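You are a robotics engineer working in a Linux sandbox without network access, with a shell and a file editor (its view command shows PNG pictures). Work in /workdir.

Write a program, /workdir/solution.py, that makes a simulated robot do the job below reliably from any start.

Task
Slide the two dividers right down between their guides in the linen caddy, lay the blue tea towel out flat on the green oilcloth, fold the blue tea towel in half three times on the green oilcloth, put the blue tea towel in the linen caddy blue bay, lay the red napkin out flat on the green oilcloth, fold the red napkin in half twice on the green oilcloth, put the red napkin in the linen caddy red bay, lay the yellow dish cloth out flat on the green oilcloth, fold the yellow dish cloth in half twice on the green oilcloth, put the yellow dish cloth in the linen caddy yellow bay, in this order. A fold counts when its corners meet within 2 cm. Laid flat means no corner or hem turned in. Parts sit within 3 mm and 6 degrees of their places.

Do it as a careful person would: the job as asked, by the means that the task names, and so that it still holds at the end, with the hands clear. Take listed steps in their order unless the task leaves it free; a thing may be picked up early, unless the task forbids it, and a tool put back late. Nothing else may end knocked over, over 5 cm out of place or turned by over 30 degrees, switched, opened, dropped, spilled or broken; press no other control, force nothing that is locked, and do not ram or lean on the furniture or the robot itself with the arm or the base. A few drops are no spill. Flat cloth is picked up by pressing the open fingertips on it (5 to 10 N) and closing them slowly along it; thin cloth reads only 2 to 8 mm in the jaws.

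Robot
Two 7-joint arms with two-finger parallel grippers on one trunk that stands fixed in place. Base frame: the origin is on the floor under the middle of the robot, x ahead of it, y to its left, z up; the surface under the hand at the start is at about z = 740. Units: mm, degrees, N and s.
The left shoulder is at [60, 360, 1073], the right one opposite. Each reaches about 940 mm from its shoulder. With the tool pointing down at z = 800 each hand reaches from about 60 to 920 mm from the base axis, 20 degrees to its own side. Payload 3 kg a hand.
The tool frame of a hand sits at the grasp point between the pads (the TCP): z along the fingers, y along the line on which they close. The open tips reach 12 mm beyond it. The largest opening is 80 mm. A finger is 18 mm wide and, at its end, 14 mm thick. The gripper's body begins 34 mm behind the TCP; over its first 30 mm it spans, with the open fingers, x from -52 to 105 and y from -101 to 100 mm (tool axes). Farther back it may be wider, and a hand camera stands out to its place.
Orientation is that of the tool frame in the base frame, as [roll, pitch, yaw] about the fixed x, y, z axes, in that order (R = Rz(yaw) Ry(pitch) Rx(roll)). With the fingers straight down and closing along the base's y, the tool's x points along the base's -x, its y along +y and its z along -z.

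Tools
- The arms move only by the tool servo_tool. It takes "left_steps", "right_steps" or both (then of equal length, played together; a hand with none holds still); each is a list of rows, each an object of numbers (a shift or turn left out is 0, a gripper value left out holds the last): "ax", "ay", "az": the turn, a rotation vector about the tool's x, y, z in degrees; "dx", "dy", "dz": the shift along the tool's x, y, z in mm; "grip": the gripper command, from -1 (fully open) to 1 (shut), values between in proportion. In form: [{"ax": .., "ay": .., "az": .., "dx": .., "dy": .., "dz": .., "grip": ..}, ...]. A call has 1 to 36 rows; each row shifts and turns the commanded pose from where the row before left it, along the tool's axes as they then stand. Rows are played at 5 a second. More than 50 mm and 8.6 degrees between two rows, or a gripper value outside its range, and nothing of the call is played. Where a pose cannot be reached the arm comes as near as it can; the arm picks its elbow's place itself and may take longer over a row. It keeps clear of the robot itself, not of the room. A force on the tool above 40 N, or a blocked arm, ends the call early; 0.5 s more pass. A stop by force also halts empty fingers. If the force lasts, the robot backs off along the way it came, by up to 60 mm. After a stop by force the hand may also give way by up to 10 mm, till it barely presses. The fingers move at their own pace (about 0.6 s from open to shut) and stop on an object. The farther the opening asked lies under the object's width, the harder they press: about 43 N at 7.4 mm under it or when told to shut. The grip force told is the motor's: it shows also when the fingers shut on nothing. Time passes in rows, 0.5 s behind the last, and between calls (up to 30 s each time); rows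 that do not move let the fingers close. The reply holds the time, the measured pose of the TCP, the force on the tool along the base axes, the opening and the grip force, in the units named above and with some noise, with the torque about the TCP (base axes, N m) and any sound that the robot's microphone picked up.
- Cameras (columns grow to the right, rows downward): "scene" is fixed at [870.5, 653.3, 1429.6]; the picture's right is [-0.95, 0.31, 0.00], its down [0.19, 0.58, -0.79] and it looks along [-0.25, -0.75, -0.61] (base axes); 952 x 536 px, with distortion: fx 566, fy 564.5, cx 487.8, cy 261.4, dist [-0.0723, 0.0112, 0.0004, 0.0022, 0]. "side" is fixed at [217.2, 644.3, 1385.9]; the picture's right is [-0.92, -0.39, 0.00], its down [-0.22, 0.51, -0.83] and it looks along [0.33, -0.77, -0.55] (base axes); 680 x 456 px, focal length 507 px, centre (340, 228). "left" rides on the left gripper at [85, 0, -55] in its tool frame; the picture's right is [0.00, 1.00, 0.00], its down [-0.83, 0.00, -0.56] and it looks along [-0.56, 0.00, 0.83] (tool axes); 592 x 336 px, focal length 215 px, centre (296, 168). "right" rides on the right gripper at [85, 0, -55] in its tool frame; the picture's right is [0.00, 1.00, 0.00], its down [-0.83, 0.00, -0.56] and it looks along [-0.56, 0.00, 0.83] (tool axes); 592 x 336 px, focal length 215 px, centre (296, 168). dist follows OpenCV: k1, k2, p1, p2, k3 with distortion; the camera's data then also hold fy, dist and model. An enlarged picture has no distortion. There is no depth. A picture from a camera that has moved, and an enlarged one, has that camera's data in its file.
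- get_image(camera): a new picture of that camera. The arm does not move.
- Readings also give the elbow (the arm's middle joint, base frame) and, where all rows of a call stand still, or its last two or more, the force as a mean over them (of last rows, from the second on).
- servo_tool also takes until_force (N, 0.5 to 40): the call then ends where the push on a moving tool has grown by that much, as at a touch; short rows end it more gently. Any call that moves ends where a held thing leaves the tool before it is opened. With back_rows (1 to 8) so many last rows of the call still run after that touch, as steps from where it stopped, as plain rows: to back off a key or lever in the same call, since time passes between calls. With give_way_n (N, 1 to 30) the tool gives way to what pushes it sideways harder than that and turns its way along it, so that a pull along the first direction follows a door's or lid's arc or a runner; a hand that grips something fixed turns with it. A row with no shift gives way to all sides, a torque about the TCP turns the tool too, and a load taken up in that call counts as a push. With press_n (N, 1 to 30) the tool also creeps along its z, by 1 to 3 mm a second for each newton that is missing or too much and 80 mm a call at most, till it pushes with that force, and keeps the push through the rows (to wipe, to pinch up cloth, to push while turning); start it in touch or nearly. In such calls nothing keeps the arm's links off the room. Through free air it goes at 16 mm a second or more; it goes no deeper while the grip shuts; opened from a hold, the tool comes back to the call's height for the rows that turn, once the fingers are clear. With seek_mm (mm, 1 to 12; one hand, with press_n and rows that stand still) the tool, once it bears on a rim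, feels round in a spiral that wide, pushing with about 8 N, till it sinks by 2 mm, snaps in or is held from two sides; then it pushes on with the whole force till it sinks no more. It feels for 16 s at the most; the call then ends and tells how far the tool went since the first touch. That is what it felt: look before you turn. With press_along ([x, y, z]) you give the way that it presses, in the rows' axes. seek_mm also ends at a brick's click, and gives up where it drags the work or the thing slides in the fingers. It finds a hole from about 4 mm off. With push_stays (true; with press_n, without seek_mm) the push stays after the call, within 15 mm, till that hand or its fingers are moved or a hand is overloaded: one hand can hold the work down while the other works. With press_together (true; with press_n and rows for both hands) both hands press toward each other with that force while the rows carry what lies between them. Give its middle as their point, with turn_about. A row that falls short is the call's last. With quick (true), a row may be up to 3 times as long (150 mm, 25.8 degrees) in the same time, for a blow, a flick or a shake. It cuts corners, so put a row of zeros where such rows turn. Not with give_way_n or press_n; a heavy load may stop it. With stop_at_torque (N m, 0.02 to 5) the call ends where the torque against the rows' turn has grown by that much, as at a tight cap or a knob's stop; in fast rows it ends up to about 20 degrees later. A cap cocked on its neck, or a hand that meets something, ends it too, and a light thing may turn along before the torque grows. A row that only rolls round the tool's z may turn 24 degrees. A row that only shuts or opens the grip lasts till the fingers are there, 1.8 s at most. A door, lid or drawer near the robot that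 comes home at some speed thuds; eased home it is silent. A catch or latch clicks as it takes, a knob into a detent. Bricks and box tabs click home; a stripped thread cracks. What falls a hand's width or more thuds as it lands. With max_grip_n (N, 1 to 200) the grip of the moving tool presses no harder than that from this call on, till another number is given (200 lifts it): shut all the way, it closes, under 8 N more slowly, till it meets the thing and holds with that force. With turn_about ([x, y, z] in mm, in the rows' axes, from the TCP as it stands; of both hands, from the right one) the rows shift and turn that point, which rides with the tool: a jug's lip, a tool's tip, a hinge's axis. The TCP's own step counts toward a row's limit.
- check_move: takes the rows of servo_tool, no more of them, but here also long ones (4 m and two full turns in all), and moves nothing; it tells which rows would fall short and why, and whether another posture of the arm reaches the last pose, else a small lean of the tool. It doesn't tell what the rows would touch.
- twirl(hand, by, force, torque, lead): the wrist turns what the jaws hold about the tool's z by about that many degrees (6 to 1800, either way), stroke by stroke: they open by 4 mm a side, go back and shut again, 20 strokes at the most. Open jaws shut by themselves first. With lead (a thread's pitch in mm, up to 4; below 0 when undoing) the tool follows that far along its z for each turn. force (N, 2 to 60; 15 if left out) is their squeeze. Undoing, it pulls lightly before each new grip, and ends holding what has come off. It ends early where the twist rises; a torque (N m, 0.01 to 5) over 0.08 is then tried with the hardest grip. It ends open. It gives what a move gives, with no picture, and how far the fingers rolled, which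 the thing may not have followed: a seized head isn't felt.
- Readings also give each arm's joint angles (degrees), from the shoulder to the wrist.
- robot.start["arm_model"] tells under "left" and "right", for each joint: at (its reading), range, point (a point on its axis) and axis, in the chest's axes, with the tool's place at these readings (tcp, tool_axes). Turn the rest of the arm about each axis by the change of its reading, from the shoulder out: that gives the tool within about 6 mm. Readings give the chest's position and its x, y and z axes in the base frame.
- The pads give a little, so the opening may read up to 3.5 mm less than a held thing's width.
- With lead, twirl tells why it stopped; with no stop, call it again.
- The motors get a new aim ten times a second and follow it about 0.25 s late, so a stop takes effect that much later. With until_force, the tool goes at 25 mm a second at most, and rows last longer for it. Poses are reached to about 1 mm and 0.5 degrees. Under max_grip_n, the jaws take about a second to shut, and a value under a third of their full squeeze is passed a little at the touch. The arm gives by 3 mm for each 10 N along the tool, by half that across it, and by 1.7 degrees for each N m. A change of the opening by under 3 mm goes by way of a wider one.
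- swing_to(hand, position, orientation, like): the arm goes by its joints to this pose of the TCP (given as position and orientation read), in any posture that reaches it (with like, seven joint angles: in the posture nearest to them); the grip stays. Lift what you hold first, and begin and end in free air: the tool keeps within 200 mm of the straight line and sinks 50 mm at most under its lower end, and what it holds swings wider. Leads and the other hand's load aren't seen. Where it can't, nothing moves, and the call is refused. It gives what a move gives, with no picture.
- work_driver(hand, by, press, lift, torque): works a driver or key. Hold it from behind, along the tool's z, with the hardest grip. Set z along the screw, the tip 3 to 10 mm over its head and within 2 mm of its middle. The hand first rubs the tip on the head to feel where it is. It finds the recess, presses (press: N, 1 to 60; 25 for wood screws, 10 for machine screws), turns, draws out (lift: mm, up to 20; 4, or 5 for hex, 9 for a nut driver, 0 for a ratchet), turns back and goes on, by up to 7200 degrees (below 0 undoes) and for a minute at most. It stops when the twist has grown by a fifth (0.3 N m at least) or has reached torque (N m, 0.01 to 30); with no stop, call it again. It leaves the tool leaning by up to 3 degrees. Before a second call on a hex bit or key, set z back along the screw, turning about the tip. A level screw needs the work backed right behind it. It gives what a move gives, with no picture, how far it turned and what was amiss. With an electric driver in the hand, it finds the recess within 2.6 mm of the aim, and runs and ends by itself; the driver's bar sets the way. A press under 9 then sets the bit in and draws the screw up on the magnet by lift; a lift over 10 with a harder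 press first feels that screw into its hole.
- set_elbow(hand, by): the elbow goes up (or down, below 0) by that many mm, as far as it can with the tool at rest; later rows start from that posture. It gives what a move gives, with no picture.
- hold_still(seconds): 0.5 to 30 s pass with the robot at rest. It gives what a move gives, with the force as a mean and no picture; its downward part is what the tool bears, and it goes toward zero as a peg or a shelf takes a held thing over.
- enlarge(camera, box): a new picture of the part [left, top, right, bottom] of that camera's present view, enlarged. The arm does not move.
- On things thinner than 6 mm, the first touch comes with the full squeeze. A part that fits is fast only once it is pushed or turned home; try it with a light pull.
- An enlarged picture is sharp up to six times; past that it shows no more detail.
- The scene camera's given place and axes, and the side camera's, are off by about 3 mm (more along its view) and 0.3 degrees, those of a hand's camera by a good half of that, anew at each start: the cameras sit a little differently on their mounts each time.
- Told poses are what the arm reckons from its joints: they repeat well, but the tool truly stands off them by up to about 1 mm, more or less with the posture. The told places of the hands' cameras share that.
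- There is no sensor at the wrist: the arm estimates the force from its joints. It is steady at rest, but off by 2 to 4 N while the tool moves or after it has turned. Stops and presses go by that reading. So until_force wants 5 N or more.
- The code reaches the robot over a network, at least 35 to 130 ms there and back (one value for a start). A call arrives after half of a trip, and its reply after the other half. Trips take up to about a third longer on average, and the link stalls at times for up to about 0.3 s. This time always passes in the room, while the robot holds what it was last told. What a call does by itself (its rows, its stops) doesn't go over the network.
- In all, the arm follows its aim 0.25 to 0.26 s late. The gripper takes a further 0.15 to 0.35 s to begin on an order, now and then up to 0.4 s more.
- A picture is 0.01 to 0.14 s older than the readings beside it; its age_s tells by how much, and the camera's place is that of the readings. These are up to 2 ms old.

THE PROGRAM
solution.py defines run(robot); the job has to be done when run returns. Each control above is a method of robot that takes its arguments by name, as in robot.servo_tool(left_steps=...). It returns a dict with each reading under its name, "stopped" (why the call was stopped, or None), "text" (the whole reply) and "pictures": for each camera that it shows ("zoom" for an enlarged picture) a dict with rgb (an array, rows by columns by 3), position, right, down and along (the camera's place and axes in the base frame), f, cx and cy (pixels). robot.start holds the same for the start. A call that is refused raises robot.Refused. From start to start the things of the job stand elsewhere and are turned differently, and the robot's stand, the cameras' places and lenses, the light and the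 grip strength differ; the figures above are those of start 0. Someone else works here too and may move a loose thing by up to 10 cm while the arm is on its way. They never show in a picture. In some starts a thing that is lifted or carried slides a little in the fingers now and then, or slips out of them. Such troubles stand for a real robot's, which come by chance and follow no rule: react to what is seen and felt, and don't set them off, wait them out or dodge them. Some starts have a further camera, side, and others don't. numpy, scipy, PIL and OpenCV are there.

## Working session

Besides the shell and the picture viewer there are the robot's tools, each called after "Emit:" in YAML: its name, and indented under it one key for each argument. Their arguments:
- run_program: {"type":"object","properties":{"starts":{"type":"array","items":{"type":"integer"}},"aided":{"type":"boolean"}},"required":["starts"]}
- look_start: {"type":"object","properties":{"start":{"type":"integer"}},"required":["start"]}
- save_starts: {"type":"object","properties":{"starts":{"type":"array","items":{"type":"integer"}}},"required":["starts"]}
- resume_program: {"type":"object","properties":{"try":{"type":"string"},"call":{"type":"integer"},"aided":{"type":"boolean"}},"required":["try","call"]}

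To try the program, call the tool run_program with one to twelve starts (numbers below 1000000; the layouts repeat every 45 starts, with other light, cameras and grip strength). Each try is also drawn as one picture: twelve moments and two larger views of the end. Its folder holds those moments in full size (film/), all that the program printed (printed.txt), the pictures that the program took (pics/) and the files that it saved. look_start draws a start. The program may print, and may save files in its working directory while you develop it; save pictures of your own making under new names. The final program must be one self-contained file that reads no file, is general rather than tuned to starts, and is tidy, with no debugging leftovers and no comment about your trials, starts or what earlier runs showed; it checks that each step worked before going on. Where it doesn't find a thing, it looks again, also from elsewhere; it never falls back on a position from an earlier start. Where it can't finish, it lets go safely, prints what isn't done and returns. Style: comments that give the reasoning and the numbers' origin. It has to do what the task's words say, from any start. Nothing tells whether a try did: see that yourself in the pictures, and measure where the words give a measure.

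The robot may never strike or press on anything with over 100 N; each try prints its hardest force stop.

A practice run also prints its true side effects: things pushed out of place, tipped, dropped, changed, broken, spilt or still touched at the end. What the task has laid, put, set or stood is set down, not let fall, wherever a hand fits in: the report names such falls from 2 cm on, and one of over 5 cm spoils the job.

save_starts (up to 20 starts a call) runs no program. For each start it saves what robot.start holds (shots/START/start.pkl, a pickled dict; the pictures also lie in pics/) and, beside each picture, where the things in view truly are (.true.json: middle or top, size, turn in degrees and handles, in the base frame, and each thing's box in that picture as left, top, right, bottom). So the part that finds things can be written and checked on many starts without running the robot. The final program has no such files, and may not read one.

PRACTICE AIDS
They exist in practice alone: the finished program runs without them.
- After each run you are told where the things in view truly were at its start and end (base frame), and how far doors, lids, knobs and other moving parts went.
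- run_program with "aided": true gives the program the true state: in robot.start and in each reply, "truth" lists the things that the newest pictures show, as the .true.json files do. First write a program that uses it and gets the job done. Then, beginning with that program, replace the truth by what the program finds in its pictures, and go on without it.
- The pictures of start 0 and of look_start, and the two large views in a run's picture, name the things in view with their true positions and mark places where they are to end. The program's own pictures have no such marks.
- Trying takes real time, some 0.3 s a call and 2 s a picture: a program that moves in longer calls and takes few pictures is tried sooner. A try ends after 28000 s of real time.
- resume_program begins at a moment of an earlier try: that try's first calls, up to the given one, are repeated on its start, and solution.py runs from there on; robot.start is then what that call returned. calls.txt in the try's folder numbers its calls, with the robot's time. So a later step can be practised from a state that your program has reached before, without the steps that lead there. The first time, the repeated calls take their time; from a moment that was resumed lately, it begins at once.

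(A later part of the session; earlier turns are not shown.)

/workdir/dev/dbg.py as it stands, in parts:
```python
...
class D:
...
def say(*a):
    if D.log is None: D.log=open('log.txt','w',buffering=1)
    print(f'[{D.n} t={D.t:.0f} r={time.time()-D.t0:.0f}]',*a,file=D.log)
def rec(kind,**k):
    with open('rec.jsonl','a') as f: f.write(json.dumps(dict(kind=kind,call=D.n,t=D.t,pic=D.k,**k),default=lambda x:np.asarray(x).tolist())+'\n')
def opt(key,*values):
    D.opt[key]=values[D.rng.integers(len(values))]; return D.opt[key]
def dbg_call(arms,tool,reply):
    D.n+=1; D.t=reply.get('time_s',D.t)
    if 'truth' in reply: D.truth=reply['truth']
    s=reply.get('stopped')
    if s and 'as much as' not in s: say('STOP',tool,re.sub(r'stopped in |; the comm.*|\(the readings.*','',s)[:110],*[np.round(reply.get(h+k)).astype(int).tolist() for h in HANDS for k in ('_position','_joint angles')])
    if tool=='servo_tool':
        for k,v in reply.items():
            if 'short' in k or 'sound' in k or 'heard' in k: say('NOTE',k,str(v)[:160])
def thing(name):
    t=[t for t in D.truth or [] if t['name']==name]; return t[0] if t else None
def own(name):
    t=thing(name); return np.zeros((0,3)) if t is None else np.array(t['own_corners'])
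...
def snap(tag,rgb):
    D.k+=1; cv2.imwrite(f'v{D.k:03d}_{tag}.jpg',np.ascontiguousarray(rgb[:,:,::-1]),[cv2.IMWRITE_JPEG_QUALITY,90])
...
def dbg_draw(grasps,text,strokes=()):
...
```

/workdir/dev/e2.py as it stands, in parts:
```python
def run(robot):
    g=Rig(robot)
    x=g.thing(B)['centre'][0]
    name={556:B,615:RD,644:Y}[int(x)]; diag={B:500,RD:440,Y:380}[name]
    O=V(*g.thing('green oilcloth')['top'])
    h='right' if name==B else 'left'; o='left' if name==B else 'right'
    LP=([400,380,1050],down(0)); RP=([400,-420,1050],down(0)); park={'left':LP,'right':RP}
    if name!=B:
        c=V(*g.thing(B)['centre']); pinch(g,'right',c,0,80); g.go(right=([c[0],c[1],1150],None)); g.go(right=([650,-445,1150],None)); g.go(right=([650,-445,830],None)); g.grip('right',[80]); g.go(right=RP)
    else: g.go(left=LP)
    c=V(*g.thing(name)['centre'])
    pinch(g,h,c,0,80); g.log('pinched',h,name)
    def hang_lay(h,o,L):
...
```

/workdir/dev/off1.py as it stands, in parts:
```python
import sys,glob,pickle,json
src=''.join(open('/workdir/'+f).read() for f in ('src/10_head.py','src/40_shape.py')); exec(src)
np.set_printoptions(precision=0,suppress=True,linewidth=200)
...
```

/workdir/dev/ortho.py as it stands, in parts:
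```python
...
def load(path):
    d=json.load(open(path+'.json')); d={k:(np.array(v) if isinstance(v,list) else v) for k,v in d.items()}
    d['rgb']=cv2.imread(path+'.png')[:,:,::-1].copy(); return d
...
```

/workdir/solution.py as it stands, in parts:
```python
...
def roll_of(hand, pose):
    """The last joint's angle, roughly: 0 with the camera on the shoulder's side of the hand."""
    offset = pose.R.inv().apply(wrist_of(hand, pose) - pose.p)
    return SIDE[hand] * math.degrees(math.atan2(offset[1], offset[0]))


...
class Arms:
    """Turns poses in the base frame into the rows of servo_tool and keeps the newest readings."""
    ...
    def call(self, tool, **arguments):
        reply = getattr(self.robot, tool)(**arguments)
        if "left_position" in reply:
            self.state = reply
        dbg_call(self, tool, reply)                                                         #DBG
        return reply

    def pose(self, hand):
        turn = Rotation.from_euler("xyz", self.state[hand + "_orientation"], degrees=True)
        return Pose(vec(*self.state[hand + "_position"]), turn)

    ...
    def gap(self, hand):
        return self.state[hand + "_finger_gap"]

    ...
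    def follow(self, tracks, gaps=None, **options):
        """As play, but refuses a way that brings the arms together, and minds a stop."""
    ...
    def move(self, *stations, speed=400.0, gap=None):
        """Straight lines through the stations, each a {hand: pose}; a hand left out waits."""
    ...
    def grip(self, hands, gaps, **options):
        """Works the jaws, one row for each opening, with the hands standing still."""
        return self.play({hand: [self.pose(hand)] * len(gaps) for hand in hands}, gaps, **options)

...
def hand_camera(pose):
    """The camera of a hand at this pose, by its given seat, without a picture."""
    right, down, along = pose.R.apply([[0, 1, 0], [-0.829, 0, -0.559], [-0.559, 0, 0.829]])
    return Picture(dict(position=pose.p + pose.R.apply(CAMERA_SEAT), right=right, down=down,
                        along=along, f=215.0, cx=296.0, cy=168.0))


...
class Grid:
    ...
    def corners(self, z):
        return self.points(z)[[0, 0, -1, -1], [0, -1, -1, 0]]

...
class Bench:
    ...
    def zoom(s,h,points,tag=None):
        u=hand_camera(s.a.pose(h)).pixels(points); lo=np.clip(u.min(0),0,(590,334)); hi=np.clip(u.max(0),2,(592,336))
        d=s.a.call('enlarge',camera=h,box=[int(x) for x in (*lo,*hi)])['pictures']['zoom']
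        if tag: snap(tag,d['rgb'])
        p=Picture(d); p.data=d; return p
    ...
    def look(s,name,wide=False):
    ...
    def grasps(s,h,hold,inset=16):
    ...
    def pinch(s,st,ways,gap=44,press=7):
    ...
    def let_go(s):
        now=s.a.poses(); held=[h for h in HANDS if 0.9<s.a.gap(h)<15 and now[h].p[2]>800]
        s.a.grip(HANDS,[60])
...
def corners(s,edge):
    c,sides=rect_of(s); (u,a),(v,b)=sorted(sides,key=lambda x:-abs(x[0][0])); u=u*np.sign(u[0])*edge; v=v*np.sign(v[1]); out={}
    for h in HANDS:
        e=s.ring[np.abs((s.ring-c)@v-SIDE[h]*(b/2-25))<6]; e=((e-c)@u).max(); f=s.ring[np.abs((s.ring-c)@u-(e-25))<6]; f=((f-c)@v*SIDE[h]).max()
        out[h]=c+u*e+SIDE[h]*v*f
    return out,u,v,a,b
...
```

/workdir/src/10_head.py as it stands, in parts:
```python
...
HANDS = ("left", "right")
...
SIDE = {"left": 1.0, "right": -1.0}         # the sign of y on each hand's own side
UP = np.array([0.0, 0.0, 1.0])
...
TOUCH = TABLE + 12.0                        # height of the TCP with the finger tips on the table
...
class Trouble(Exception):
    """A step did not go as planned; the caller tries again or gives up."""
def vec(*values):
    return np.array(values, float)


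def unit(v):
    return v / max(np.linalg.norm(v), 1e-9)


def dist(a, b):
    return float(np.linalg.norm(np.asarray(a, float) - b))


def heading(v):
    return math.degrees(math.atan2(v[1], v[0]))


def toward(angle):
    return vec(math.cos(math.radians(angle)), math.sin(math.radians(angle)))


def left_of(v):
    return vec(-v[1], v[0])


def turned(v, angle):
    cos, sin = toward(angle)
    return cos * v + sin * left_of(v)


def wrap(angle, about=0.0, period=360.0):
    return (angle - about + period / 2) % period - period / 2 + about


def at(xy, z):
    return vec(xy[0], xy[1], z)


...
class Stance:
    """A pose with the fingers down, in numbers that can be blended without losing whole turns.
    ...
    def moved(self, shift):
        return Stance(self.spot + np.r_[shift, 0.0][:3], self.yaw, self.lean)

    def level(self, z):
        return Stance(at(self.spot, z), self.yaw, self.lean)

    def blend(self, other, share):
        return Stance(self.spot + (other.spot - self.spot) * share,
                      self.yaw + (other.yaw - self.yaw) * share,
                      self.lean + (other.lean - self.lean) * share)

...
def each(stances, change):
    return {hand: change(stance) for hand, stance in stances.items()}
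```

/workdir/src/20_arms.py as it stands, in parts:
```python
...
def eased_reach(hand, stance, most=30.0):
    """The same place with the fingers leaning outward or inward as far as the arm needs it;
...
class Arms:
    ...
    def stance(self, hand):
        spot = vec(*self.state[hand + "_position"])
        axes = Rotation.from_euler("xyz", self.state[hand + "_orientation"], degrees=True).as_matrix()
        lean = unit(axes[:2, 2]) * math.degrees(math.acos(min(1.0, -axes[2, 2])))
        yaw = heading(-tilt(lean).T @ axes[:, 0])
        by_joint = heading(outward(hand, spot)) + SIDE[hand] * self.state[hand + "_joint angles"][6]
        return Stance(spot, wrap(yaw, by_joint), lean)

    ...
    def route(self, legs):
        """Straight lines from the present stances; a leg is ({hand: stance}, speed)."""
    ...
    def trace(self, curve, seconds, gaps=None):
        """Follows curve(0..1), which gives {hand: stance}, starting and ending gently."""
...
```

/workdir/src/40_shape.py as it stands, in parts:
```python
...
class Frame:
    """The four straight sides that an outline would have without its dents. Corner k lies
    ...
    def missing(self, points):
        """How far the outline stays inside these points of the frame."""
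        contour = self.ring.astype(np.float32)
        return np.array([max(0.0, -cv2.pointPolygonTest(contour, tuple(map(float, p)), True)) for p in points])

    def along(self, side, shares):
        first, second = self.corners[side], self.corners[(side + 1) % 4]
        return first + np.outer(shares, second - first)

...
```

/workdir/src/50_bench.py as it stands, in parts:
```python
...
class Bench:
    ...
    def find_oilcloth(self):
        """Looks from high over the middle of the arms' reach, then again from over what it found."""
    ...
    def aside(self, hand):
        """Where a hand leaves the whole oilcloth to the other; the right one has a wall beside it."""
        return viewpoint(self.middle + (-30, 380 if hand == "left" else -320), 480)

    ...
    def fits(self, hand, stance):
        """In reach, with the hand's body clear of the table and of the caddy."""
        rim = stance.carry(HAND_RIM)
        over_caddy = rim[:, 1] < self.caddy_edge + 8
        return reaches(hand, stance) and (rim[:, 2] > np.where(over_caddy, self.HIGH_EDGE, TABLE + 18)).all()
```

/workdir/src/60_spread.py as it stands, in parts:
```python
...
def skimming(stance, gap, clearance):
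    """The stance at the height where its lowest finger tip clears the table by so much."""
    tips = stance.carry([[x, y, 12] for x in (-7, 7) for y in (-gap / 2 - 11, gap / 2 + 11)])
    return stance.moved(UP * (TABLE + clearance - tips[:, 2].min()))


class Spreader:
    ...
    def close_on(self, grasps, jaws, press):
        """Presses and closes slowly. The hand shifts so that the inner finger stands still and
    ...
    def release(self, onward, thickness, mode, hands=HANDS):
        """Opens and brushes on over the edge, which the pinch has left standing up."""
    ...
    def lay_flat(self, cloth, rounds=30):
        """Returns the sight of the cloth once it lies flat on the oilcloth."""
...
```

```bash
cd /workdir; cat > dev/x_fold.py <<'E'
def closeup(b,sight,tag):
    lo,hi=sight.ring.min(0)-15,sight.ring.max(0)+15
    for h in HANDS: snap(tag,b.zoom(h,[[x,y,745] for x in (lo[0],hi[0]) for y in (lo[1],hi[1])]).rgb)
def tipshot(b,hands):
    for h in hands: snap('t',b.arms.call('enlarge',camera=h,box=[146,120,446,290])['pictures']['zoom']['rgb'])
def mid_fold(sp,cloth,F,layers):
    b,a=sp.bench,sp.arms; c=F.centre
    if layers==1:
        u=F.normals[0]-F.normals[2]; u=unit(u); L=(F.lengths[1]+F.lengths[3])/2; G=40; press=7; st={}
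        for h,side in (('left',1),('right',3)):
            p=F.along(side,[0.5])[0]-F.normals[side]*(22 if F.lengths[0]>350 else 14); yaw=heading(left_of(u)*-SIDE[h])
            for pitch in (0,-12,10,20):
                st[h]=skimming(Stance(at(p,TOUCH),yaw,pitch*toward(yaw)),G,2)
                if b.fits(h,st[h]): break
        d=vec(-1,0); steps=5
    else:
        u=unit(F.normals[1]-F.normals[3]); L=(F.lengths[0]+F.lengths[2])/2; G=opt('G',50,70); press=opt('press',7,14,22); steps=opt('steps',4,8)
        c=(F.along(0,[0.5])[0]+F.along(2,[0.5])[0])/2; st={'right':skimming(Stance(at(c,TOUCH),heading(u)-90),G,2*layers)}; d=vec(0,1); a.move({'left':b.aside('left')})
    dbg_draw(st,f'M{layers}'); hands=list(st)
    a.follow(a.route([(each(st,lambda s:s.level(b.CRUISE)),550),(each(st,lambda s:s.moved(UP*25)),350),(each(st,lambda s:s.moved(UP*6)),120)]),G)
    a.grip(hands,[G,G],press_n=press); a.grip(hands,[G-x for x in np.linspace(4,G*0.7,steps)]+[0,0],press_n=press); D.opt['gaps']=[a.gap(h) for h in hands]
    if not all(map(sp.holding,hands)): raise Trouble('fold pinch missed')
    H=L/2+15; turn=wrap(heading(d)-heading(u),0,180)
    def placed(mid,height,angle):
        return {h:eased_reach(h,Stance(at(mid+turned(x.xy-c,angle),TOUCH+height),x.yaw+angle,x.lean)) for h,x in st.items()}
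    a.trace(lambda t:placed(c,5+(H-5)*t,0),1.4); b.zoom(hands[0],[[c[0]+x,c[1]+y,741] for x in (-120,120) for y in (-120,120)]); D.opt['up']=own(cloth.name); D.opt['upgap']=[a.gap(h) for h in hands]
    run=opt('run',60,120); end=b.middle+vec(0,-8); e=end+d*(L/4-12 if layers>1 else L/4+10); s=e-d*(L/2+run-20)
    a.trace(lambda t:placed(c+(s-c)*t,H,turn*t),1.2); low=2*layers*2+3; k=run/dist(s,e)
    a.trace(lambda t:placed(s+(e-s)*t,np.interp(t,(0,k,1),(H,H-45,low)),turn),opt('pace',1.4,2.4)); D.opt.update(d=d,L=L,pad=e)
    sp.release(d,4*layers,2,hands)
def page_fold(sp,cloth,F,layers):
    b,a=sp.bench,sp.arms; bite=opt('bite',26,38); grasps={}; goals={}
    if layers==1:
        for h,k,t in (('left',1,2),('right',0,3)):
            n=F.normals[0]; side=-SIDE[h]*left_of(n)*(22 if F.lengths[0]>350 and h=='right' else 13); p=F.corners[k]+side-n*(bite-22); yaw=heading(-SIDE[h]*left_of(n))
            for pitch in (0,-12,10,20):
                s=skimming(Stance(at(p,TOUCH),yaw,pitch*toward(yaw)),44,2)
                if b.fits(h,s): break
            grasps[h]=Grasp(s,-n,0); goals[h]=F.corners[t]+side
        d=F.normals[2]
    else:
        n=F.normals[1]; p=F.along(1,[0.5])[0]-n*(bite-22); lean=opt('scoop',0.6,1.0)*math.degrees(math.atan(2*layers/55))
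        s=skimming(Stance(at(p,TOUCH),heading(n)-90,-n*lean),44,2); grasps={'right':Grasp(s,-n,0)}; goals={'right':F.along(3,[0.5])[0]}; d=F.normals[3]; a.move({'left':b.aside('left')})
    dbg_draw(grasps,f'P{layers}'); hands=list(grasps); held=sp.pinch(grasps); D.opt['gaps']=[a.gap(h) for h in hands]; tipshot(b,hands)
    short=opt('short',10,22); low=2*layers*2+3; arc=opt('arc',0.65,0.9); ends={h:Stance(at(goals[h]-d*short,TOUCH+low),held[h].yaw+wrap(heading(-d)-heading(n)),held[h].lean if layers==1 else (0,0)) for h in hands}
    span=np.mean([dist(held[h].xy,ends[h].xy) for h in hands])
    def curve(t):
        z=arc*span/2*(1-(math.hypot(2*t-1,0.15)-0.15)/(math.hypot(1,0.15)-0.15))*0.92
        return {h:eased_reach(h,held[h].blend(ends[h],t).moved(UP*z)) for h in hands}
    a.trace(curve,3.0); tipshot(b,hands); D.opt.update(d=d,pad=[ends[h].xy for h in hands],laid=own(cloth.name))
    sp.release(d,4*layers,opt('release',1,2),hands)
def folds(sp,cloth,sight):
    b=sp.bench
    for k in range(cloth.folds):
        layers=2**k; F=Frame(sight.ring); D.frame=F; before=own(cloth.name); a0=sight.area; how=opt('how','M','P')
        (mid_fold if how=='M' else page_fold)(sp,cloth,F,layers); o=dict(D.opt); sp.last_holds=[]
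        sight=b.look(cloth); G=Frame(sight.ring); D.frame=G; closeup(b,sight,'f'); c=own(cloth.name)
        e=[round(x) for x in sorted(dist(c[i,:2],c[j,:2]) for i,j in itertools.combinations(range(4),2))]
        rec('fold',name=cloth.colour,layers=layers,opt=o,before=before,after=c,errs=e,l0=F.lengths,l1=G.lengths,c0=F.corners,c1=G.corners,ratio=sight.area/a0,missing=G.missing(G.corners),top=thing(cloth.name)['top_z'])
        say('fold',how,layers,e,round(sight.area/a0,2))
        if not 0.42<sight.area/a0<0.64: break
    dbg_draw({},'done')
E
cat > dev/e14.py <<'E'
def main(robot):
    b=Bench(robot); a=b.arms; sp=Spreader(b); D.truth=robot.start.get('truth'); b.find_oilcloth(); b.caddy_edge=b.middle[1]-252
    a.call('get_image',camera='right'); b.stand=vec(*(thing('divider stand') or thing('divider'))['centre'][:2]); say('oil',b.middle,b.half,b.white)
    cloth=CLOTHS[{3:0,12:0,15:0,18:0,37:0,7:1,16:1,2:1,29:1,5:2,20:2,23:2}.get(D.start,D.start%3)]
    if cloth.colour!='blue':
        c=vec(*thing('blue tea towel')['centre']); a.move({'left':b.aside('left')}); s=Stance(at(c,760)); a.move({'right':s.level(850)},{'right':s},speed=250); sp.close_on({'right':Grasp(s,vec(0,0),0)},80,7)
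        q=b.middle+(-90,-350); a.move({'right':s.level(1100)},{'right':Stance(at(q,1100))},{'right':Stance(at(q,840))}); a.grip(['right'],[80])
    while D.t<850:
        try:
            sight=sp.lay_flat(cloth,8); rec('flat')
            try: folds(sp,cloth,sight)
            except Trouble as e: say('TROUBLE',e); rec('foldtrouble',opt=D.opt,why=str(e)); sp.let_go()
        except Trouble as e: say('GIVEUP',e); D.t+=10
def run(robot):
    try: main(robot)
    except Exception: say(traceback.format_exc())
E
cat > dev/bx.sh <<'E'
#!/bin/bash
cd /workdir; cat src/10_head.py dev/dbg.py src/[2-6]*.py "$@" > solution.py; python3 -m py_compile solution.py; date
E
cat > dev/fake.py <<'E'
"""Smoke test of solution.py against a fake robot that moves as told and draws stored plans on the table."""
import sys,os,pickle,json,glob,numpy as np,cv2,shutil
from scipy.spatial.transform import Rotation as Ro
sys.path.insert(0,'/workdir'); d=f'/tmp/fk_start{sys.argv[1]}'; shutil.rmtree(d,ignore_errors=True); os.makedirs(d); os.chdir(d)
import solution as S
class Robot:
    class Refused(Exception): pass
    def __init__(s,n,looks):
        s.start=pickle.load(open(f'/workdir/shots/{n}/start.pkl','rb')); s.st={k:v for k,v in s.start.items() if k!='pictures'}
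        s.truth=sum([json.load(open(f))['things'] for f in glob.glob(f'/workdir/shots/{n}/pics/*.true.json')],[]); s.start['truth']=s.truth; s.looks=looks; s.k=0
        o=[t for t in s.truth if t['name']=='green oilcloth'][0]; s.O=np.array(o.get('centre',o.get('top'))[:2]); s.a=S.Arms(s); s.a.state=s.st
    def reply(s):
        s.st['time_s']+=2; return dict(s.st,stopped=None,truth=s.truth,text='')
    def servo_tool(s,**k):
        for h in ('left','right'):
            for r in k.get(h+'_steps',[]):
                R=Ro.from_euler('xyz',s.st[h+'_orientation'],degrees=True); d=np.array([r.get('dx',0),r.get('dy',0),r['dz']]); t=np.array([r.get('ax',0),r.get('ay',0),r.get('az',0)])
                m=3 if k.get('quick') else 1; assert np.linalg.norm(d)<=50*m and np.linalg.norm(t)<=8.6*m,(d,t); assert not(k.get('quick') and k.get('press_n'))
                s.st[h+'_position']=list(s.st[h+'_position']+R.apply(d)); s.st[h+'_orientation']=list((R*Ro.from_rotvec(t,degrees=True)).as_euler('xyz',degrees=True))
                s.st[h+'_joint angles']=[0]*6+[S.roll_of(h,s.a.stance(h))]
                if 'grip' in r:
                    assert -1<=r['grip']<=1; g=max(2,40*(1-r['grip'])); s.k+=h=='left' and g>75>s.st[h+'_finger_gap']; s.st[h+'_finger_gap']=g
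        return s.reply()
    def swing_to(s,**k): return s.reply()
    def hold_still(s,**k): return s.reply()
    def get_image(s,camera): return dict(pictures={camera:s.start['pictures'][camera]},truth=s.truth)
    def enlarge(s,camera,box):
        d=pickle.load(open(s.looks[s.k%len(s.looks)],'rb')); plan=cv2.imdecode(d['plans'][-(camera=='right')],1); c=S.hand_camera(s.a.stance(camera))
        z=min(592/(box[2]-box[0]),336/(box[3]-box[1])); f=215*z; cx=296+(296-(box[0]+box[2])/2)*z; cy=168+(168-(box[1]+box[3])/2)*z
        v,u=np.indices((336,592))+0.5; r=np.stack([(u-cx)/f,(v-cy)/f,u*0+1],-1)@c.axes; p=c.position+r*((741-c.position[2])/r[...,2:])
        m=(p[...,1::-1]-(d['origin']-d['O']+s.O)[::-1]).astype(np.float32); rgb=cv2.remap(plan,m,None,1,borderValue=(130,105,90))
        return dict(pictures={'zoom':dict(rgb=rgb,position=c.position,right=c.axes[0],down=c.axes[1],along=c.axes[2],f=f,cx=cx,cy=cy)},truth=s.truth)
n=int(sys.argv[1]); S.run(Robot(n,sorted(glob.glob(f'/workdir/runs/{sys.argv[3]}/look*.pkl'))[1:]))
print(''.join(l[:170].rstrip()+'\n' for l in open('log.txt').readlines()[-int(sys.argv[2]):]))
E
dev/bx.sh dev/x_fold.py dev/e14.py; time python3 dev/fake.py 5 12 016_start5; grep -E "TROUBLE|GIVE|WITHD|LETGO" /tmp/fk_start5/log.txt | cut -d']' -f2 | sort | uniq -c; grep -c fold /tmp/fk_start5/log.txt; head -2 /tmp/fk_start5/log.txt
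```

```text
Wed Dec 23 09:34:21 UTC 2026
[507 t=792 r=13] pinch ['l z8.0>8.0 g2', 'r z8.0>8.0 g2']
[510 t=798 r=13] taut [2, 2] 263
[517 t=808 r=13] look 62 0.95 own [[808,183,760],[748,206,743],[706,157,781],[686,58,753]] open 0.26 top 793.0
[524 t=818 r=13] look 63 0.94 own [[808,183,760],[748,206,743],[706,157,781],[686,58,753]] open 0.26 top 793.0
[527 t=824 r=13] pinch ['l z8.0>8.0 g2', 'r z8.0>8.0 g2']
[530 t=830 r=13] taut [2, 2] 263
[537 t=840 r=13] look 64 0.89 own [[808,183,760],[748,206,743],[706,157,781],[686,58,753]] open 0.26 top 793.0
[547 t=856 r=14] look 65 0.95 own [[808,183,760],[748,206,743],[706,157,781],[686,58,753]] open 0.26 top 793.0
[550 t=862 r=14] pinch ['l z8.0>8.0 g2', 'r z8.0>8.0 g2']
[553 t=868 r=14] taut [2, 2] 263
[560 t=878 r=14] look 66 0.86 own [[808,183,760],[748,206,743],[706,157,781],[686,58,753]] open 0.26 top 793.0
[564 t=886 r=14] GIVEUP the yellow dish cloth could not be laid flat

      5  GIVEUP the yellow dish cloth could not be laid flat
2
[7 t=4 r=0] oil [ 521.5 -140. ] [199.5 234.8] {'left': array([-0.2, -0.3], dtype=float32), 'right': array([-0.4, -0.3], dtype=float32)}
[11 t=12 r=0] pinch ['r z8.0>8.0 g2']
real	0m14.622s
user	0m13.992s
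sys	0m1.056s
```

```bash
cd /workdir && ls && ls src dev && wc -l src/* dev/*.py
```

```text
__pycache__
dev
old
pics
runs
shots
solution.py
src
start0
view
dev:
base0.py
bx.sh
col.py
col2.py
col3.py
dbg.py
e1.py
e10.py
e11.py
e12.py
e13.py
e14.py
e2.py
e3.py
e4.py
e5.py
e6.py
e7.py
e8.py
e9.py
fake.py
looks.py
mk.py
mont.py
off1.py
ortho.py
ov.py
show.sh
x_common.py
x_div.py
x_fold.py
x_see.py

src:
10_head.py
20_arms.py
30_vision.py
40_shape.py
50_bench.py
60_spread.py
   105 src/10_head.py
   195 src/20_arms.py
   123 src/30_vision.py
   164 src/40_shape.py
   153 src/50_bench.py
   366 src/60_spread.py
   101 dev/base0.py
    32 dev/col.py
    10 dev/col2.py
    32 dev/col3.py
    46 dev/dbg.py
    23 dev/e1.py
    23 dev/e10.py
    38 dev/e11.py
    11 dev/e12.py
    26 dev/e13.py
    16 dev/e14.py
    39 dev/e2.py
    28 dev/e3.py
     5 dev/e4.py
    13 dev/e5.py
    19 dev/e6.py
     5 dev/e7.py
    15 dev/e8.py
    18 dev/e9.py
    34 dev/fake.py
    13 dev/looks.py
    17 dev/mk.py
     9 dev/mont.py
    19 dev/off1.py
    26 dev/ortho.py
    13 dev/ov.py
   227 dev/x_common.py
    39 dev/x_div.py
    62 dev/x_fold.py
    14 dev/x_see.py
  2079 total
```

```bash
cd /workdir && cat src/10_head.py src/20_arms.py src/30_vision.py
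```

```text
import itertools
import math
from collections import namedtuple

import cv2
import numpy as np
from scipy import ndimage, optimize
from scipy.spatial.transform import Rotation

HANDS = ("left", "right")
OTHER = {"left": "right", "right": "left"}
SIDE = {"left": 1.0, "right": -1.0}         # the sign of y on each hand's own side
UP = np.array([0.0, 0.0, 1.0])

TABLE = 740.0                               # height of the table top, as given
TOUCH = TABLE + 12.0                        # height of the TCP with the finger tips on the table
LAYER = 2.0                                 # what one layer of cloth reads in the jaws


class Trouble(Exception):
    """A step did not go as planned; the caller tries again or gives up."""


def vec(*values):
    return np.array(values, float)


def unit(v):
    return v / max(np.linalg.norm(v), 1e-9)


def dist(a, b):
    return float(np.linalg.norm(np.asarray(a, float) - b))


def heading(v):
    return math.degrees(math.atan2(v[1], v[0]))


def toward(angle):
    return vec(math.cos(math.radians(angle)), math.sin(math.radians(angle)))


def left_of(v):
    return vec(-v[1], v[0])


def turned(v, angle):
    cos, sin = toward(angle)
    return cos * v + sin * left_of(v)


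def wrap(angle, about=0.0, period=360.0):
    return (angle - about + period / 2) % period - period / 2 + about


def at(xy, z):
    return vec(xy[0], xy[1], z)


def eased(share):
    return share * share * (3.0 - 2.0 * share)


def tilt(lean):
    """The rotation that swings downward fingers toward the level direction `lean` (degrees)."""
    return cv2.Rodrigues(np.radians([lean[1], -lean[0], 0.0]))[0]


class Stance:
    """A pose with the fingers down, in numbers that can be blended without losing whole turns.
    The jaws close across the heading `yaw`, and the hand's camera sits opposite to it."""

    def __init__(self, spot, yaw=0.0, lean=(0.0, 0.0)):
        self.spot, self.yaw, self.lean = np.asarray(spot, float), yaw, np.asarray(lean, float)
        cos, sin = toward(yaw)
        self.axes = tilt(self.lean) @ [[-cos, -sin, 0], [-sin, cos, 0], [0, 0, -1]]

    @property
    def xy(self):
        return self.spot[:2]

    def carry(self, points):
        """Points of the tool frame in the base frame."""
        return self.spot + np.asarray(points) @ self.axes.T

    def moved(self, shift):
        return Stance(self.spot + np.r_[shift, 0.0][:3], self.yaw, self.lean)

    def level(self, z):
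        return Stance(at(self.spot, z), self.yaw, self.lean)

    def blend(self, other, share):
        return Stance(self.spot + (other.spot - self.spot) * share,
                      self.yaw + (other.yaw - self.yaw) * share,
                      self.lean + (other.lean - self.lean) * share)

    def angle_to(self, other):
        return math.hypot(other.yaw - self.yaw, dist(other.lean, self.lean))


def each(stances, change):
    return {hand: change(stance) for hand, stance in stances.items()}


# ---------------------------------------------------------------------------------------------
# The arms: what they can reach, what they would touch, and how they are moved
# ---------------------------------------------------------------------------------------------

SHOULDER = {"left": vec(60, 360, 1073), "right": vec(60, -360, 1073)}
# From robot.start["arm_model"]: the wrist's centre lies 207 mm behind the TCP and 88 mm off the
# tool's axis, and the elbow's range holds it between 201 and 719 mm from the shoulder.
WRIST_BACK, WRIST_OFF, FOLDED, STRETCHED = 207.0, 88.0, 220.0, 712.0
CAMERA_SEAT = vec(85, 0, -55)

# The hand as balls (x, y, z, radius in the tool frame) round the given outline of its body.
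HAND_BALLS = np.array([[0, -68, -68, 38], [0, -24, -68, 38], [0, 24, -68, 38], [0, 68, -68, 38],
                       [82, 0, -60, 28], [45, 0, -85, 28], [-25, 0, -65, 31], [0, 0, -130, 56],
                       [-45, 40, -135, 42], [0, 0, -200, 58],
                       [0, 0, -255, 55], [0, 28, -12, 24], [0, -28, -12, 24]], float)
# The rim of the hand's underside, which begins 34 mm behind the TCP.
HAND_RIM = np.array([[x, y, -34] for x in (-32, 0, 32) for y in (-101, -50, 50, 101)]
                    + [[105, 22, -34], [105, -22, -34], [68, 0, -34], [-52, 0, -34]], float)


def outward(hand, spot):
    return unit((spot[:2] - SHOULDER[hand][:2]))


def wrist_of(hand, stance):
    """Where the wrist's centre comes when it is swung toward the shoulder, as the arm holds it."""
    axis = stance.axes[:, 2]
    back = stance.spot - WRIST_BACK * axis
    home = SHOULDER[hand] - back
    return back + WRIST_OFF * unit(home - (home @ axis) * axis)


def span_of(hand, stance):
    return dist(wrist_of(hand, stance), SHOULDER[hand])


def roll_of(hand, stance):
    """The last joint's angle, roughly: 0 with the camera on the shoulder's side of the hand."""
    return SIDE[hand] * (stance.yaw - heading(outward(hand, stance.spot - WRIST_BACK * stance.axes[:, 2])))


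def reaches(hand, stance, spare=0.0):
    """The last joint turns from -209 to 119 degrees; a swung elbow uses up some of that."""
    return FOLDED < span_of(hand, stance) < STRETCHED - spare and -170.0 < roll_of(hand, stance) < 100.0


def eased_reach(hand, stance, most=30.0):
    """The same place with the fingers leaning outward or inward as far as the arm needs it;
    a degree of lean moves the wrist by 3.6 mm."""
    lean = 0.0
    for _ in range(4):
        span = span_of(hand, Stance(stance.spot, stance.yaw, stance.lean + lean * outward(hand, stance.spot)))
        lean = np.clip(lean + (span - np.clip(span, FOLDED + 25, STRETCHED - 12)) / 3.2, -most, most)
    return Stance(stance.spot, stance.yaw, stance.lean + lean * outward(hand, stance.spot))


def balls_of(hand, stance):
    """Hand, wrist and forearm as balls in the base frame."""
    wrist = wrist_of(hand, stance)
    inward = unit(SHOULDER[hand] - wrist)
    across = at(unit(-left_of(inward)), 0)
    forearm = unit(inward + 0.45 * UP)
    centres = [wrist, wrist + 75 * across, wrist - 30 * across, wrist + 100 * forearm + 55 * across,
               wrist + 100 * forearm, wrist + 200 * forearm]
    return np.vstack([stance.carry(HAND_BALLS[:, :3]), centres]), np.r_[HAND_BALLS[:, 3], 60, 52, 55, 45, 50, 62]


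def room_between(stances):
    """The gap between the two arms."""
    (a, ra), (b, rb) = (balls_of(hand, stances[hand]) for hand in HANDS)
    return float((np.linalg.norm(a[:, None] - b[None], axis=2) - ra[:, None] - rb[None]).min())


class Arms:
    """Turns stances in the base frame into the rows of servo_tool and keeps the newest readings."""

    ROW = 0.2                               # seconds that a row lasts

    def __init__(self, robot):
        self.robot = robot
        self.state = robot.start

    def call(self, tool, **arguments):
        try:
            reply = getattr(self.robot, tool)(**arguments)
        except self.robot.Refused as refusal:
            raise Trouble(f"{tool} was refused: {refusal}") from refusal
        if "left_position" in reply:
            self.state = reply
        dbg_call(self, tool, reply)                                                         #DBG
        return reply

    def stance(self, hand):
        spot = vec(*self.state[hand + "_position"])
        axes = Rotation.from_euler("xyz", self.state[hand + "_orientation"], degrees=True).as_matrix()
        lean = unit(axes[:2, 2]) * math.degrees(math.acos(min(1.0, -axes[2, 2])))
        yaw = heading(-tilt(lean).T @ axes[:, 0])
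        by_joint = heading(outward(hand, spot)) + SIDE[hand] * self.state[hand + "_joint angles"][6]
        return Stance(spot, wrap(yaw, by_joint), lean)

    def stances(self, hands=HANDS):
        return {hand: self.stance(hand) for hand in hands}

    def gap(self, hand):
        return self.state[hand + "_finger_gap"]

    def force(self, hand):
        return vec(*self.state[hand + "_ft_force"])

    def play(self, tracks, gaps=None, **options):
        """Plays one stance a row for each hand; `gaps` holds one opening, or one for each row.
        Returns why the call was stopped, or None."""
        count = len(next(iter(tracks.values())))
        openings = None if gaps is None else np.broadcast_to(gaps, count)
        last = self.stances(tracks)
        for first in range(0, count, 36):
            steps, quick = {}, False
            for hand, track in tracks.items():
                rows = steps[hand + "_steps"] = []
                for index in range(first, min(count, first + 36)):
                    back = last[hand].axes.T
                    shift = back @ (track[index].spot - last[hand].spot)
                    turn = Rotation.from_matrix(back @ track[index].axes).as_rotvec(degrees=True)
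                    quick |= bool(np.linalg.norm(shift) > 49.5 or np.linalg.norm(turn) > 8.5)
                    rows.append(dict(zip(("dx", "dy", "dz", "ax", "ay", "az"), map(float, np.r_[shift, turn]))))
                    if openings is not None:
                        rows[-1]["grip"] = float(1.0 - openings[index] / 40.0)
                    last[hand] = track[index]
            reply = self.call("servo_tool", **steps, **options, **({"quick": True} if quick else {}))
            if reply["stopped"]:
                return reply["stopped"]
        return None

    def follow(self, tracks, gaps=None, **options):
        """As play, but refuses a way that brings the arms together, and minds a stop."""
        now = self.stances()
        room = min(room_between(now) - 2.0, 8.0)
        for stances in zip(*tracks.values()):
            if room_between({**now, **dict(zip(tracks, stances))}) < room:
                raise Trouble("the arms would meet")
        stopped = self.play(tracks, gaps, **options)
        if stopped:
            raise Trouble(stopped)
        if any(dist(self.stance(hand).spot, track[-1].spot) > 15 for hand, track in tracks.items()):
            say('SHORT', {h: (t[-1].spot, t[-1].yaw, t[-1].lean, self.stance(h).spot, self.state[h + '_joint angles']) for h, t in tracks.items()})   #DBG
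            raise Trouble("an arm fell short")

    def route(self, legs):
        """Straight lines from the present stances; a leg is ({hand: stance}, speed)."""
        last = self.stances({hand for goal, _ in legs for hand in goal})
        tracks = {hand: [] for hand in last}
        for goal, speed in legs:
            goal = {**last, **goal}
            seconds = max(max(dist(goal[hand].spot, last[hand].spot) / speed,
                              last[hand].angle_to(goal[hand]) / 75.0) for hand in last)
            count = max(1, math.ceil(seconds / self.ROW))
            for hand in last:
                tracks[hand] += [last[hand].blend(goal[hand], (row + 1) / count) for row in range(count)]
            last = goal
        return tracks

    def move(self, *goals, speed=500.0, gap=None):
        self.follow(self.route([(goal, speed) for goal in goals]), gap)

    def trace(self, curve, seconds, gaps=None):
        """Follows curve(0..1), which gives {hand: stance}, starting and ending gently."""
        now = self.stances()
        for count in range(max(2, round(seconds / self.ROW)), 60):
            stations = [curve(eased((row + 1) / count)) for row in range(count)]
            if all(dist(a[hand].spot, b[hand].spot) < 120 and a[hand].angle_to(b[hand]) < 17
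                   for a, b in zip([now] + stations, stations) for hand in b):
                break
        self.follow({hand: [station[hand] for station in stations] for hand in stations[0]}, gaps)

    def glide(self, goal, seconds):
        """A straight, gentle move, for hands that carry something."""
        start = self.stances(goal)
        self.trace(lambda share: {hand: start[hand].blend(goal[hand], share) for hand in goal}, seconds)

    def grip(self, hands, gaps, **options):
        """Works the jaws, one row for each opening, with the hands standing still."""
        return self.play({hand: [self.stance(hand)] * len(gaps) for hand in hands}, gaps, **options)

    def raise_elbow(self, hand):
        """Turns of the hand swing the elbow aside bit by bit, toward the wall or the other arm.
        With the third and fifth joints at zero it stands on top again."""
        joints = list(self.state[hand + "_joint angles"])
        if abs(joints[2]) > 14:
            stance = self.stance(hand)
            joints[0], joints[2], joints[4] = -SIDE[hand] * heading(outward(hand, stance.spot)), 0.0, 0.0
            self.call("swing_to", hand=hand, position=list(map(float, stance.spot)), like=joints,
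                      orientation=self.state[hand + "_orientation"])
            say('elbow', hand, self.state[hand + '_joint angles'])                           #DBG



# ---------------------------------------------------------------------------------------------
# Pictures, and plans of the table made from them
# ---------------------------------------------------------------------------------------------

BLACK = np.float32([24, 22, 28])            # the cameras' raised black level, taken off before ratios


class Picture:
    """One picture with its camera; maps between pixels and the base frame."""

    def __init__(self, data, on_hand=True):
        self.rgb = data.get("rgb")
        self.position = np.asarray(data["position"], float)
        self.axes = np.array([data["right"], data["down"], data["along"]], float)
        self.focal = vec(data["f"], data.get("fy", data["f"]))
        self.centre = vec(data["cx"], data["cy"])
        self.distortion = data.get("dist")
        self.on_hand = on_hand

    def slopes(self, points):
        local = (np.asarray(points) - self.position) @ self.axes.T
        return local[..., :2] / np.maximum(local[..., 2:], 1e-3)

    def pixels(self, points):
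        slopes = self.slopes(points)
        if self.distortion is not None:
            k1, k2, p1, p2, k3 = self.distortion
            x, y = np.moveaxis(np.clip(slopes, -1.5, 1.5), -1, 0)
            r = x * x + y * y
            gain = 1 + r * (k1 + r * (k2 + r * k3))
            slopes = np.stack([x * gain + 2 * p1 * x * y + p2 * (r + 2 * x * x),
                               y * gain + 2 * p2 * x * y + p1 * (r + 2 * y * y)], -1)
        return slopes * self.focal + self.centre

    def sample(self, points):
        """The colours at a 2-D array of points, and which of them are in view."""
        spots = np.clip(self.pixels(points) - 0.5, -1e4, 1e4).astype(np.float32)
        height, width = self.rgb.shape[:2]
        seen = (spots >= 1).all(-1) & (spots <= (width - 2, height - 2)).all(-1)
        if self.on_hand:
            # The open fingers stand in the lower part of a hand's picture, on both sides.
            across, below = np.moveaxis(self.slopes(points), -1, 0)
            seen &= (below < 0.25) | (np.abs(across) < 0.33)
        colours = cv2.remap(self.rgb.astype(np.float32), spots, None, cv2.INTER_LINEAR,
                            borderMode=cv2.BORDER_REPLICATE)
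        return colours, seen


def hand_camera(stance):
    """The camera of a hand that stands so, by its given seat, without a picture."""
    right, down, along = np.array([[0, 1, 0], [-0.829, 0, -0.559], [-0.559, 0, 0.829]]) @ stance.axes.T
    return Picture(dict(position=stance.carry(CAMERA_SEAT), right=right, down=down, along=along,
                        f=215.0, cx=296.0, cy=168.0))


def viewpoint(xy, height, yaw=0.0, pitch=23.0):
    """The stance that puts a hand's camera so high over a place. At a pitch of 23 degrees the
    picture's part that is free of the fingers reaches equally far ahead and behind."""
    stance = Stance(at(xy, TABLE + height), yaw, -pitch * toward(yaw))
    return stance.moved(-stance.axes @ CAMERA_SEAT)


class Grid:
    """A raster over the table: rows run along x, columns along y."""

    def __init__(self, centre, half, cell=1.0):
        self.cell = cell
        self.origin = np.asarray(centre[:2], float) - half
        self.shape = tuple(int(round(2 * h / cell)) + 1 for h in half)
        self.xy = self.origin + cell * np.moveaxis(np.indices(self.shape), 0, -1)

    def points(self, z):
        return np.dstack([self.xy, np.full(self.shape, float(z))])

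    def corners(self, z):
        return self.points(z)[[0, 0, -1, -1], [0, -1, -1, 0]]

    def cells(self, xy):
        return (np.asarray(xy) - self.origin) / self.cell

    def read(self, raster, xy):
        index = np.moveaxis(self.cells(xy), -1, 0)
        return ndimage.map_coordinates(raster, index.reshape(2, -1), order=1, mode="nearest",
                                       output=float).reshape(index.shape[1:])

    def outline(self, mask):
        """The longest outer contour of a mask, anticlockwise seen from above."""
        contours, _ = cv2.findContours(mask.astype(np.uint8), cv2.RETR_EXTERNAL, cv2.CHAIN_APPROX_NONE)
        ring = self.origin + self.cell * max(contours, key=cv2.contourArea)[:, 0, ::-1]
        return ring if cv2.contourArea(ring.astype(np.float32), True) > 0 else ring[::-1]


def tint(colours):
    """log(red / green) and log(blue / green): these hold under shadow and exposure."""
    logs = np.log(np.maximum(colours - BLACK, 4.0))
    return logs[..., [0, 2]] - logs[..., 1:2]


def disc(radius):
    return cv2.getStructuringElement(cv2.MORPH_ELLIPSE, (2 * radius + 1, 2 * radius + 1))


def opened(mask, radius):
    return cv2.morphologyEx(mask.astype(np.uint8), cv2.MORPH_OPEN, disc(radius)) > 0


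def closed(mask, radius):
    return cv2.morphologyEx(mask.astype(np.uint8), cv2.MORPH_CLOSE, disc(radius)) > 0


def grown(mask, radius):
    return cv2.dilate(mask.astype(np.uint8), disc(radius)) > 0


def largest(mask):
    """The largest connected part of a mask, with its holes filled."""
    labels, count = ndimage.label(mask)
    if count == 0:
        return mask
    return ndimage.binary_fill_holes(labels == 1 + np.argmax(np.bincount(labels.ravel())[1:]))
```

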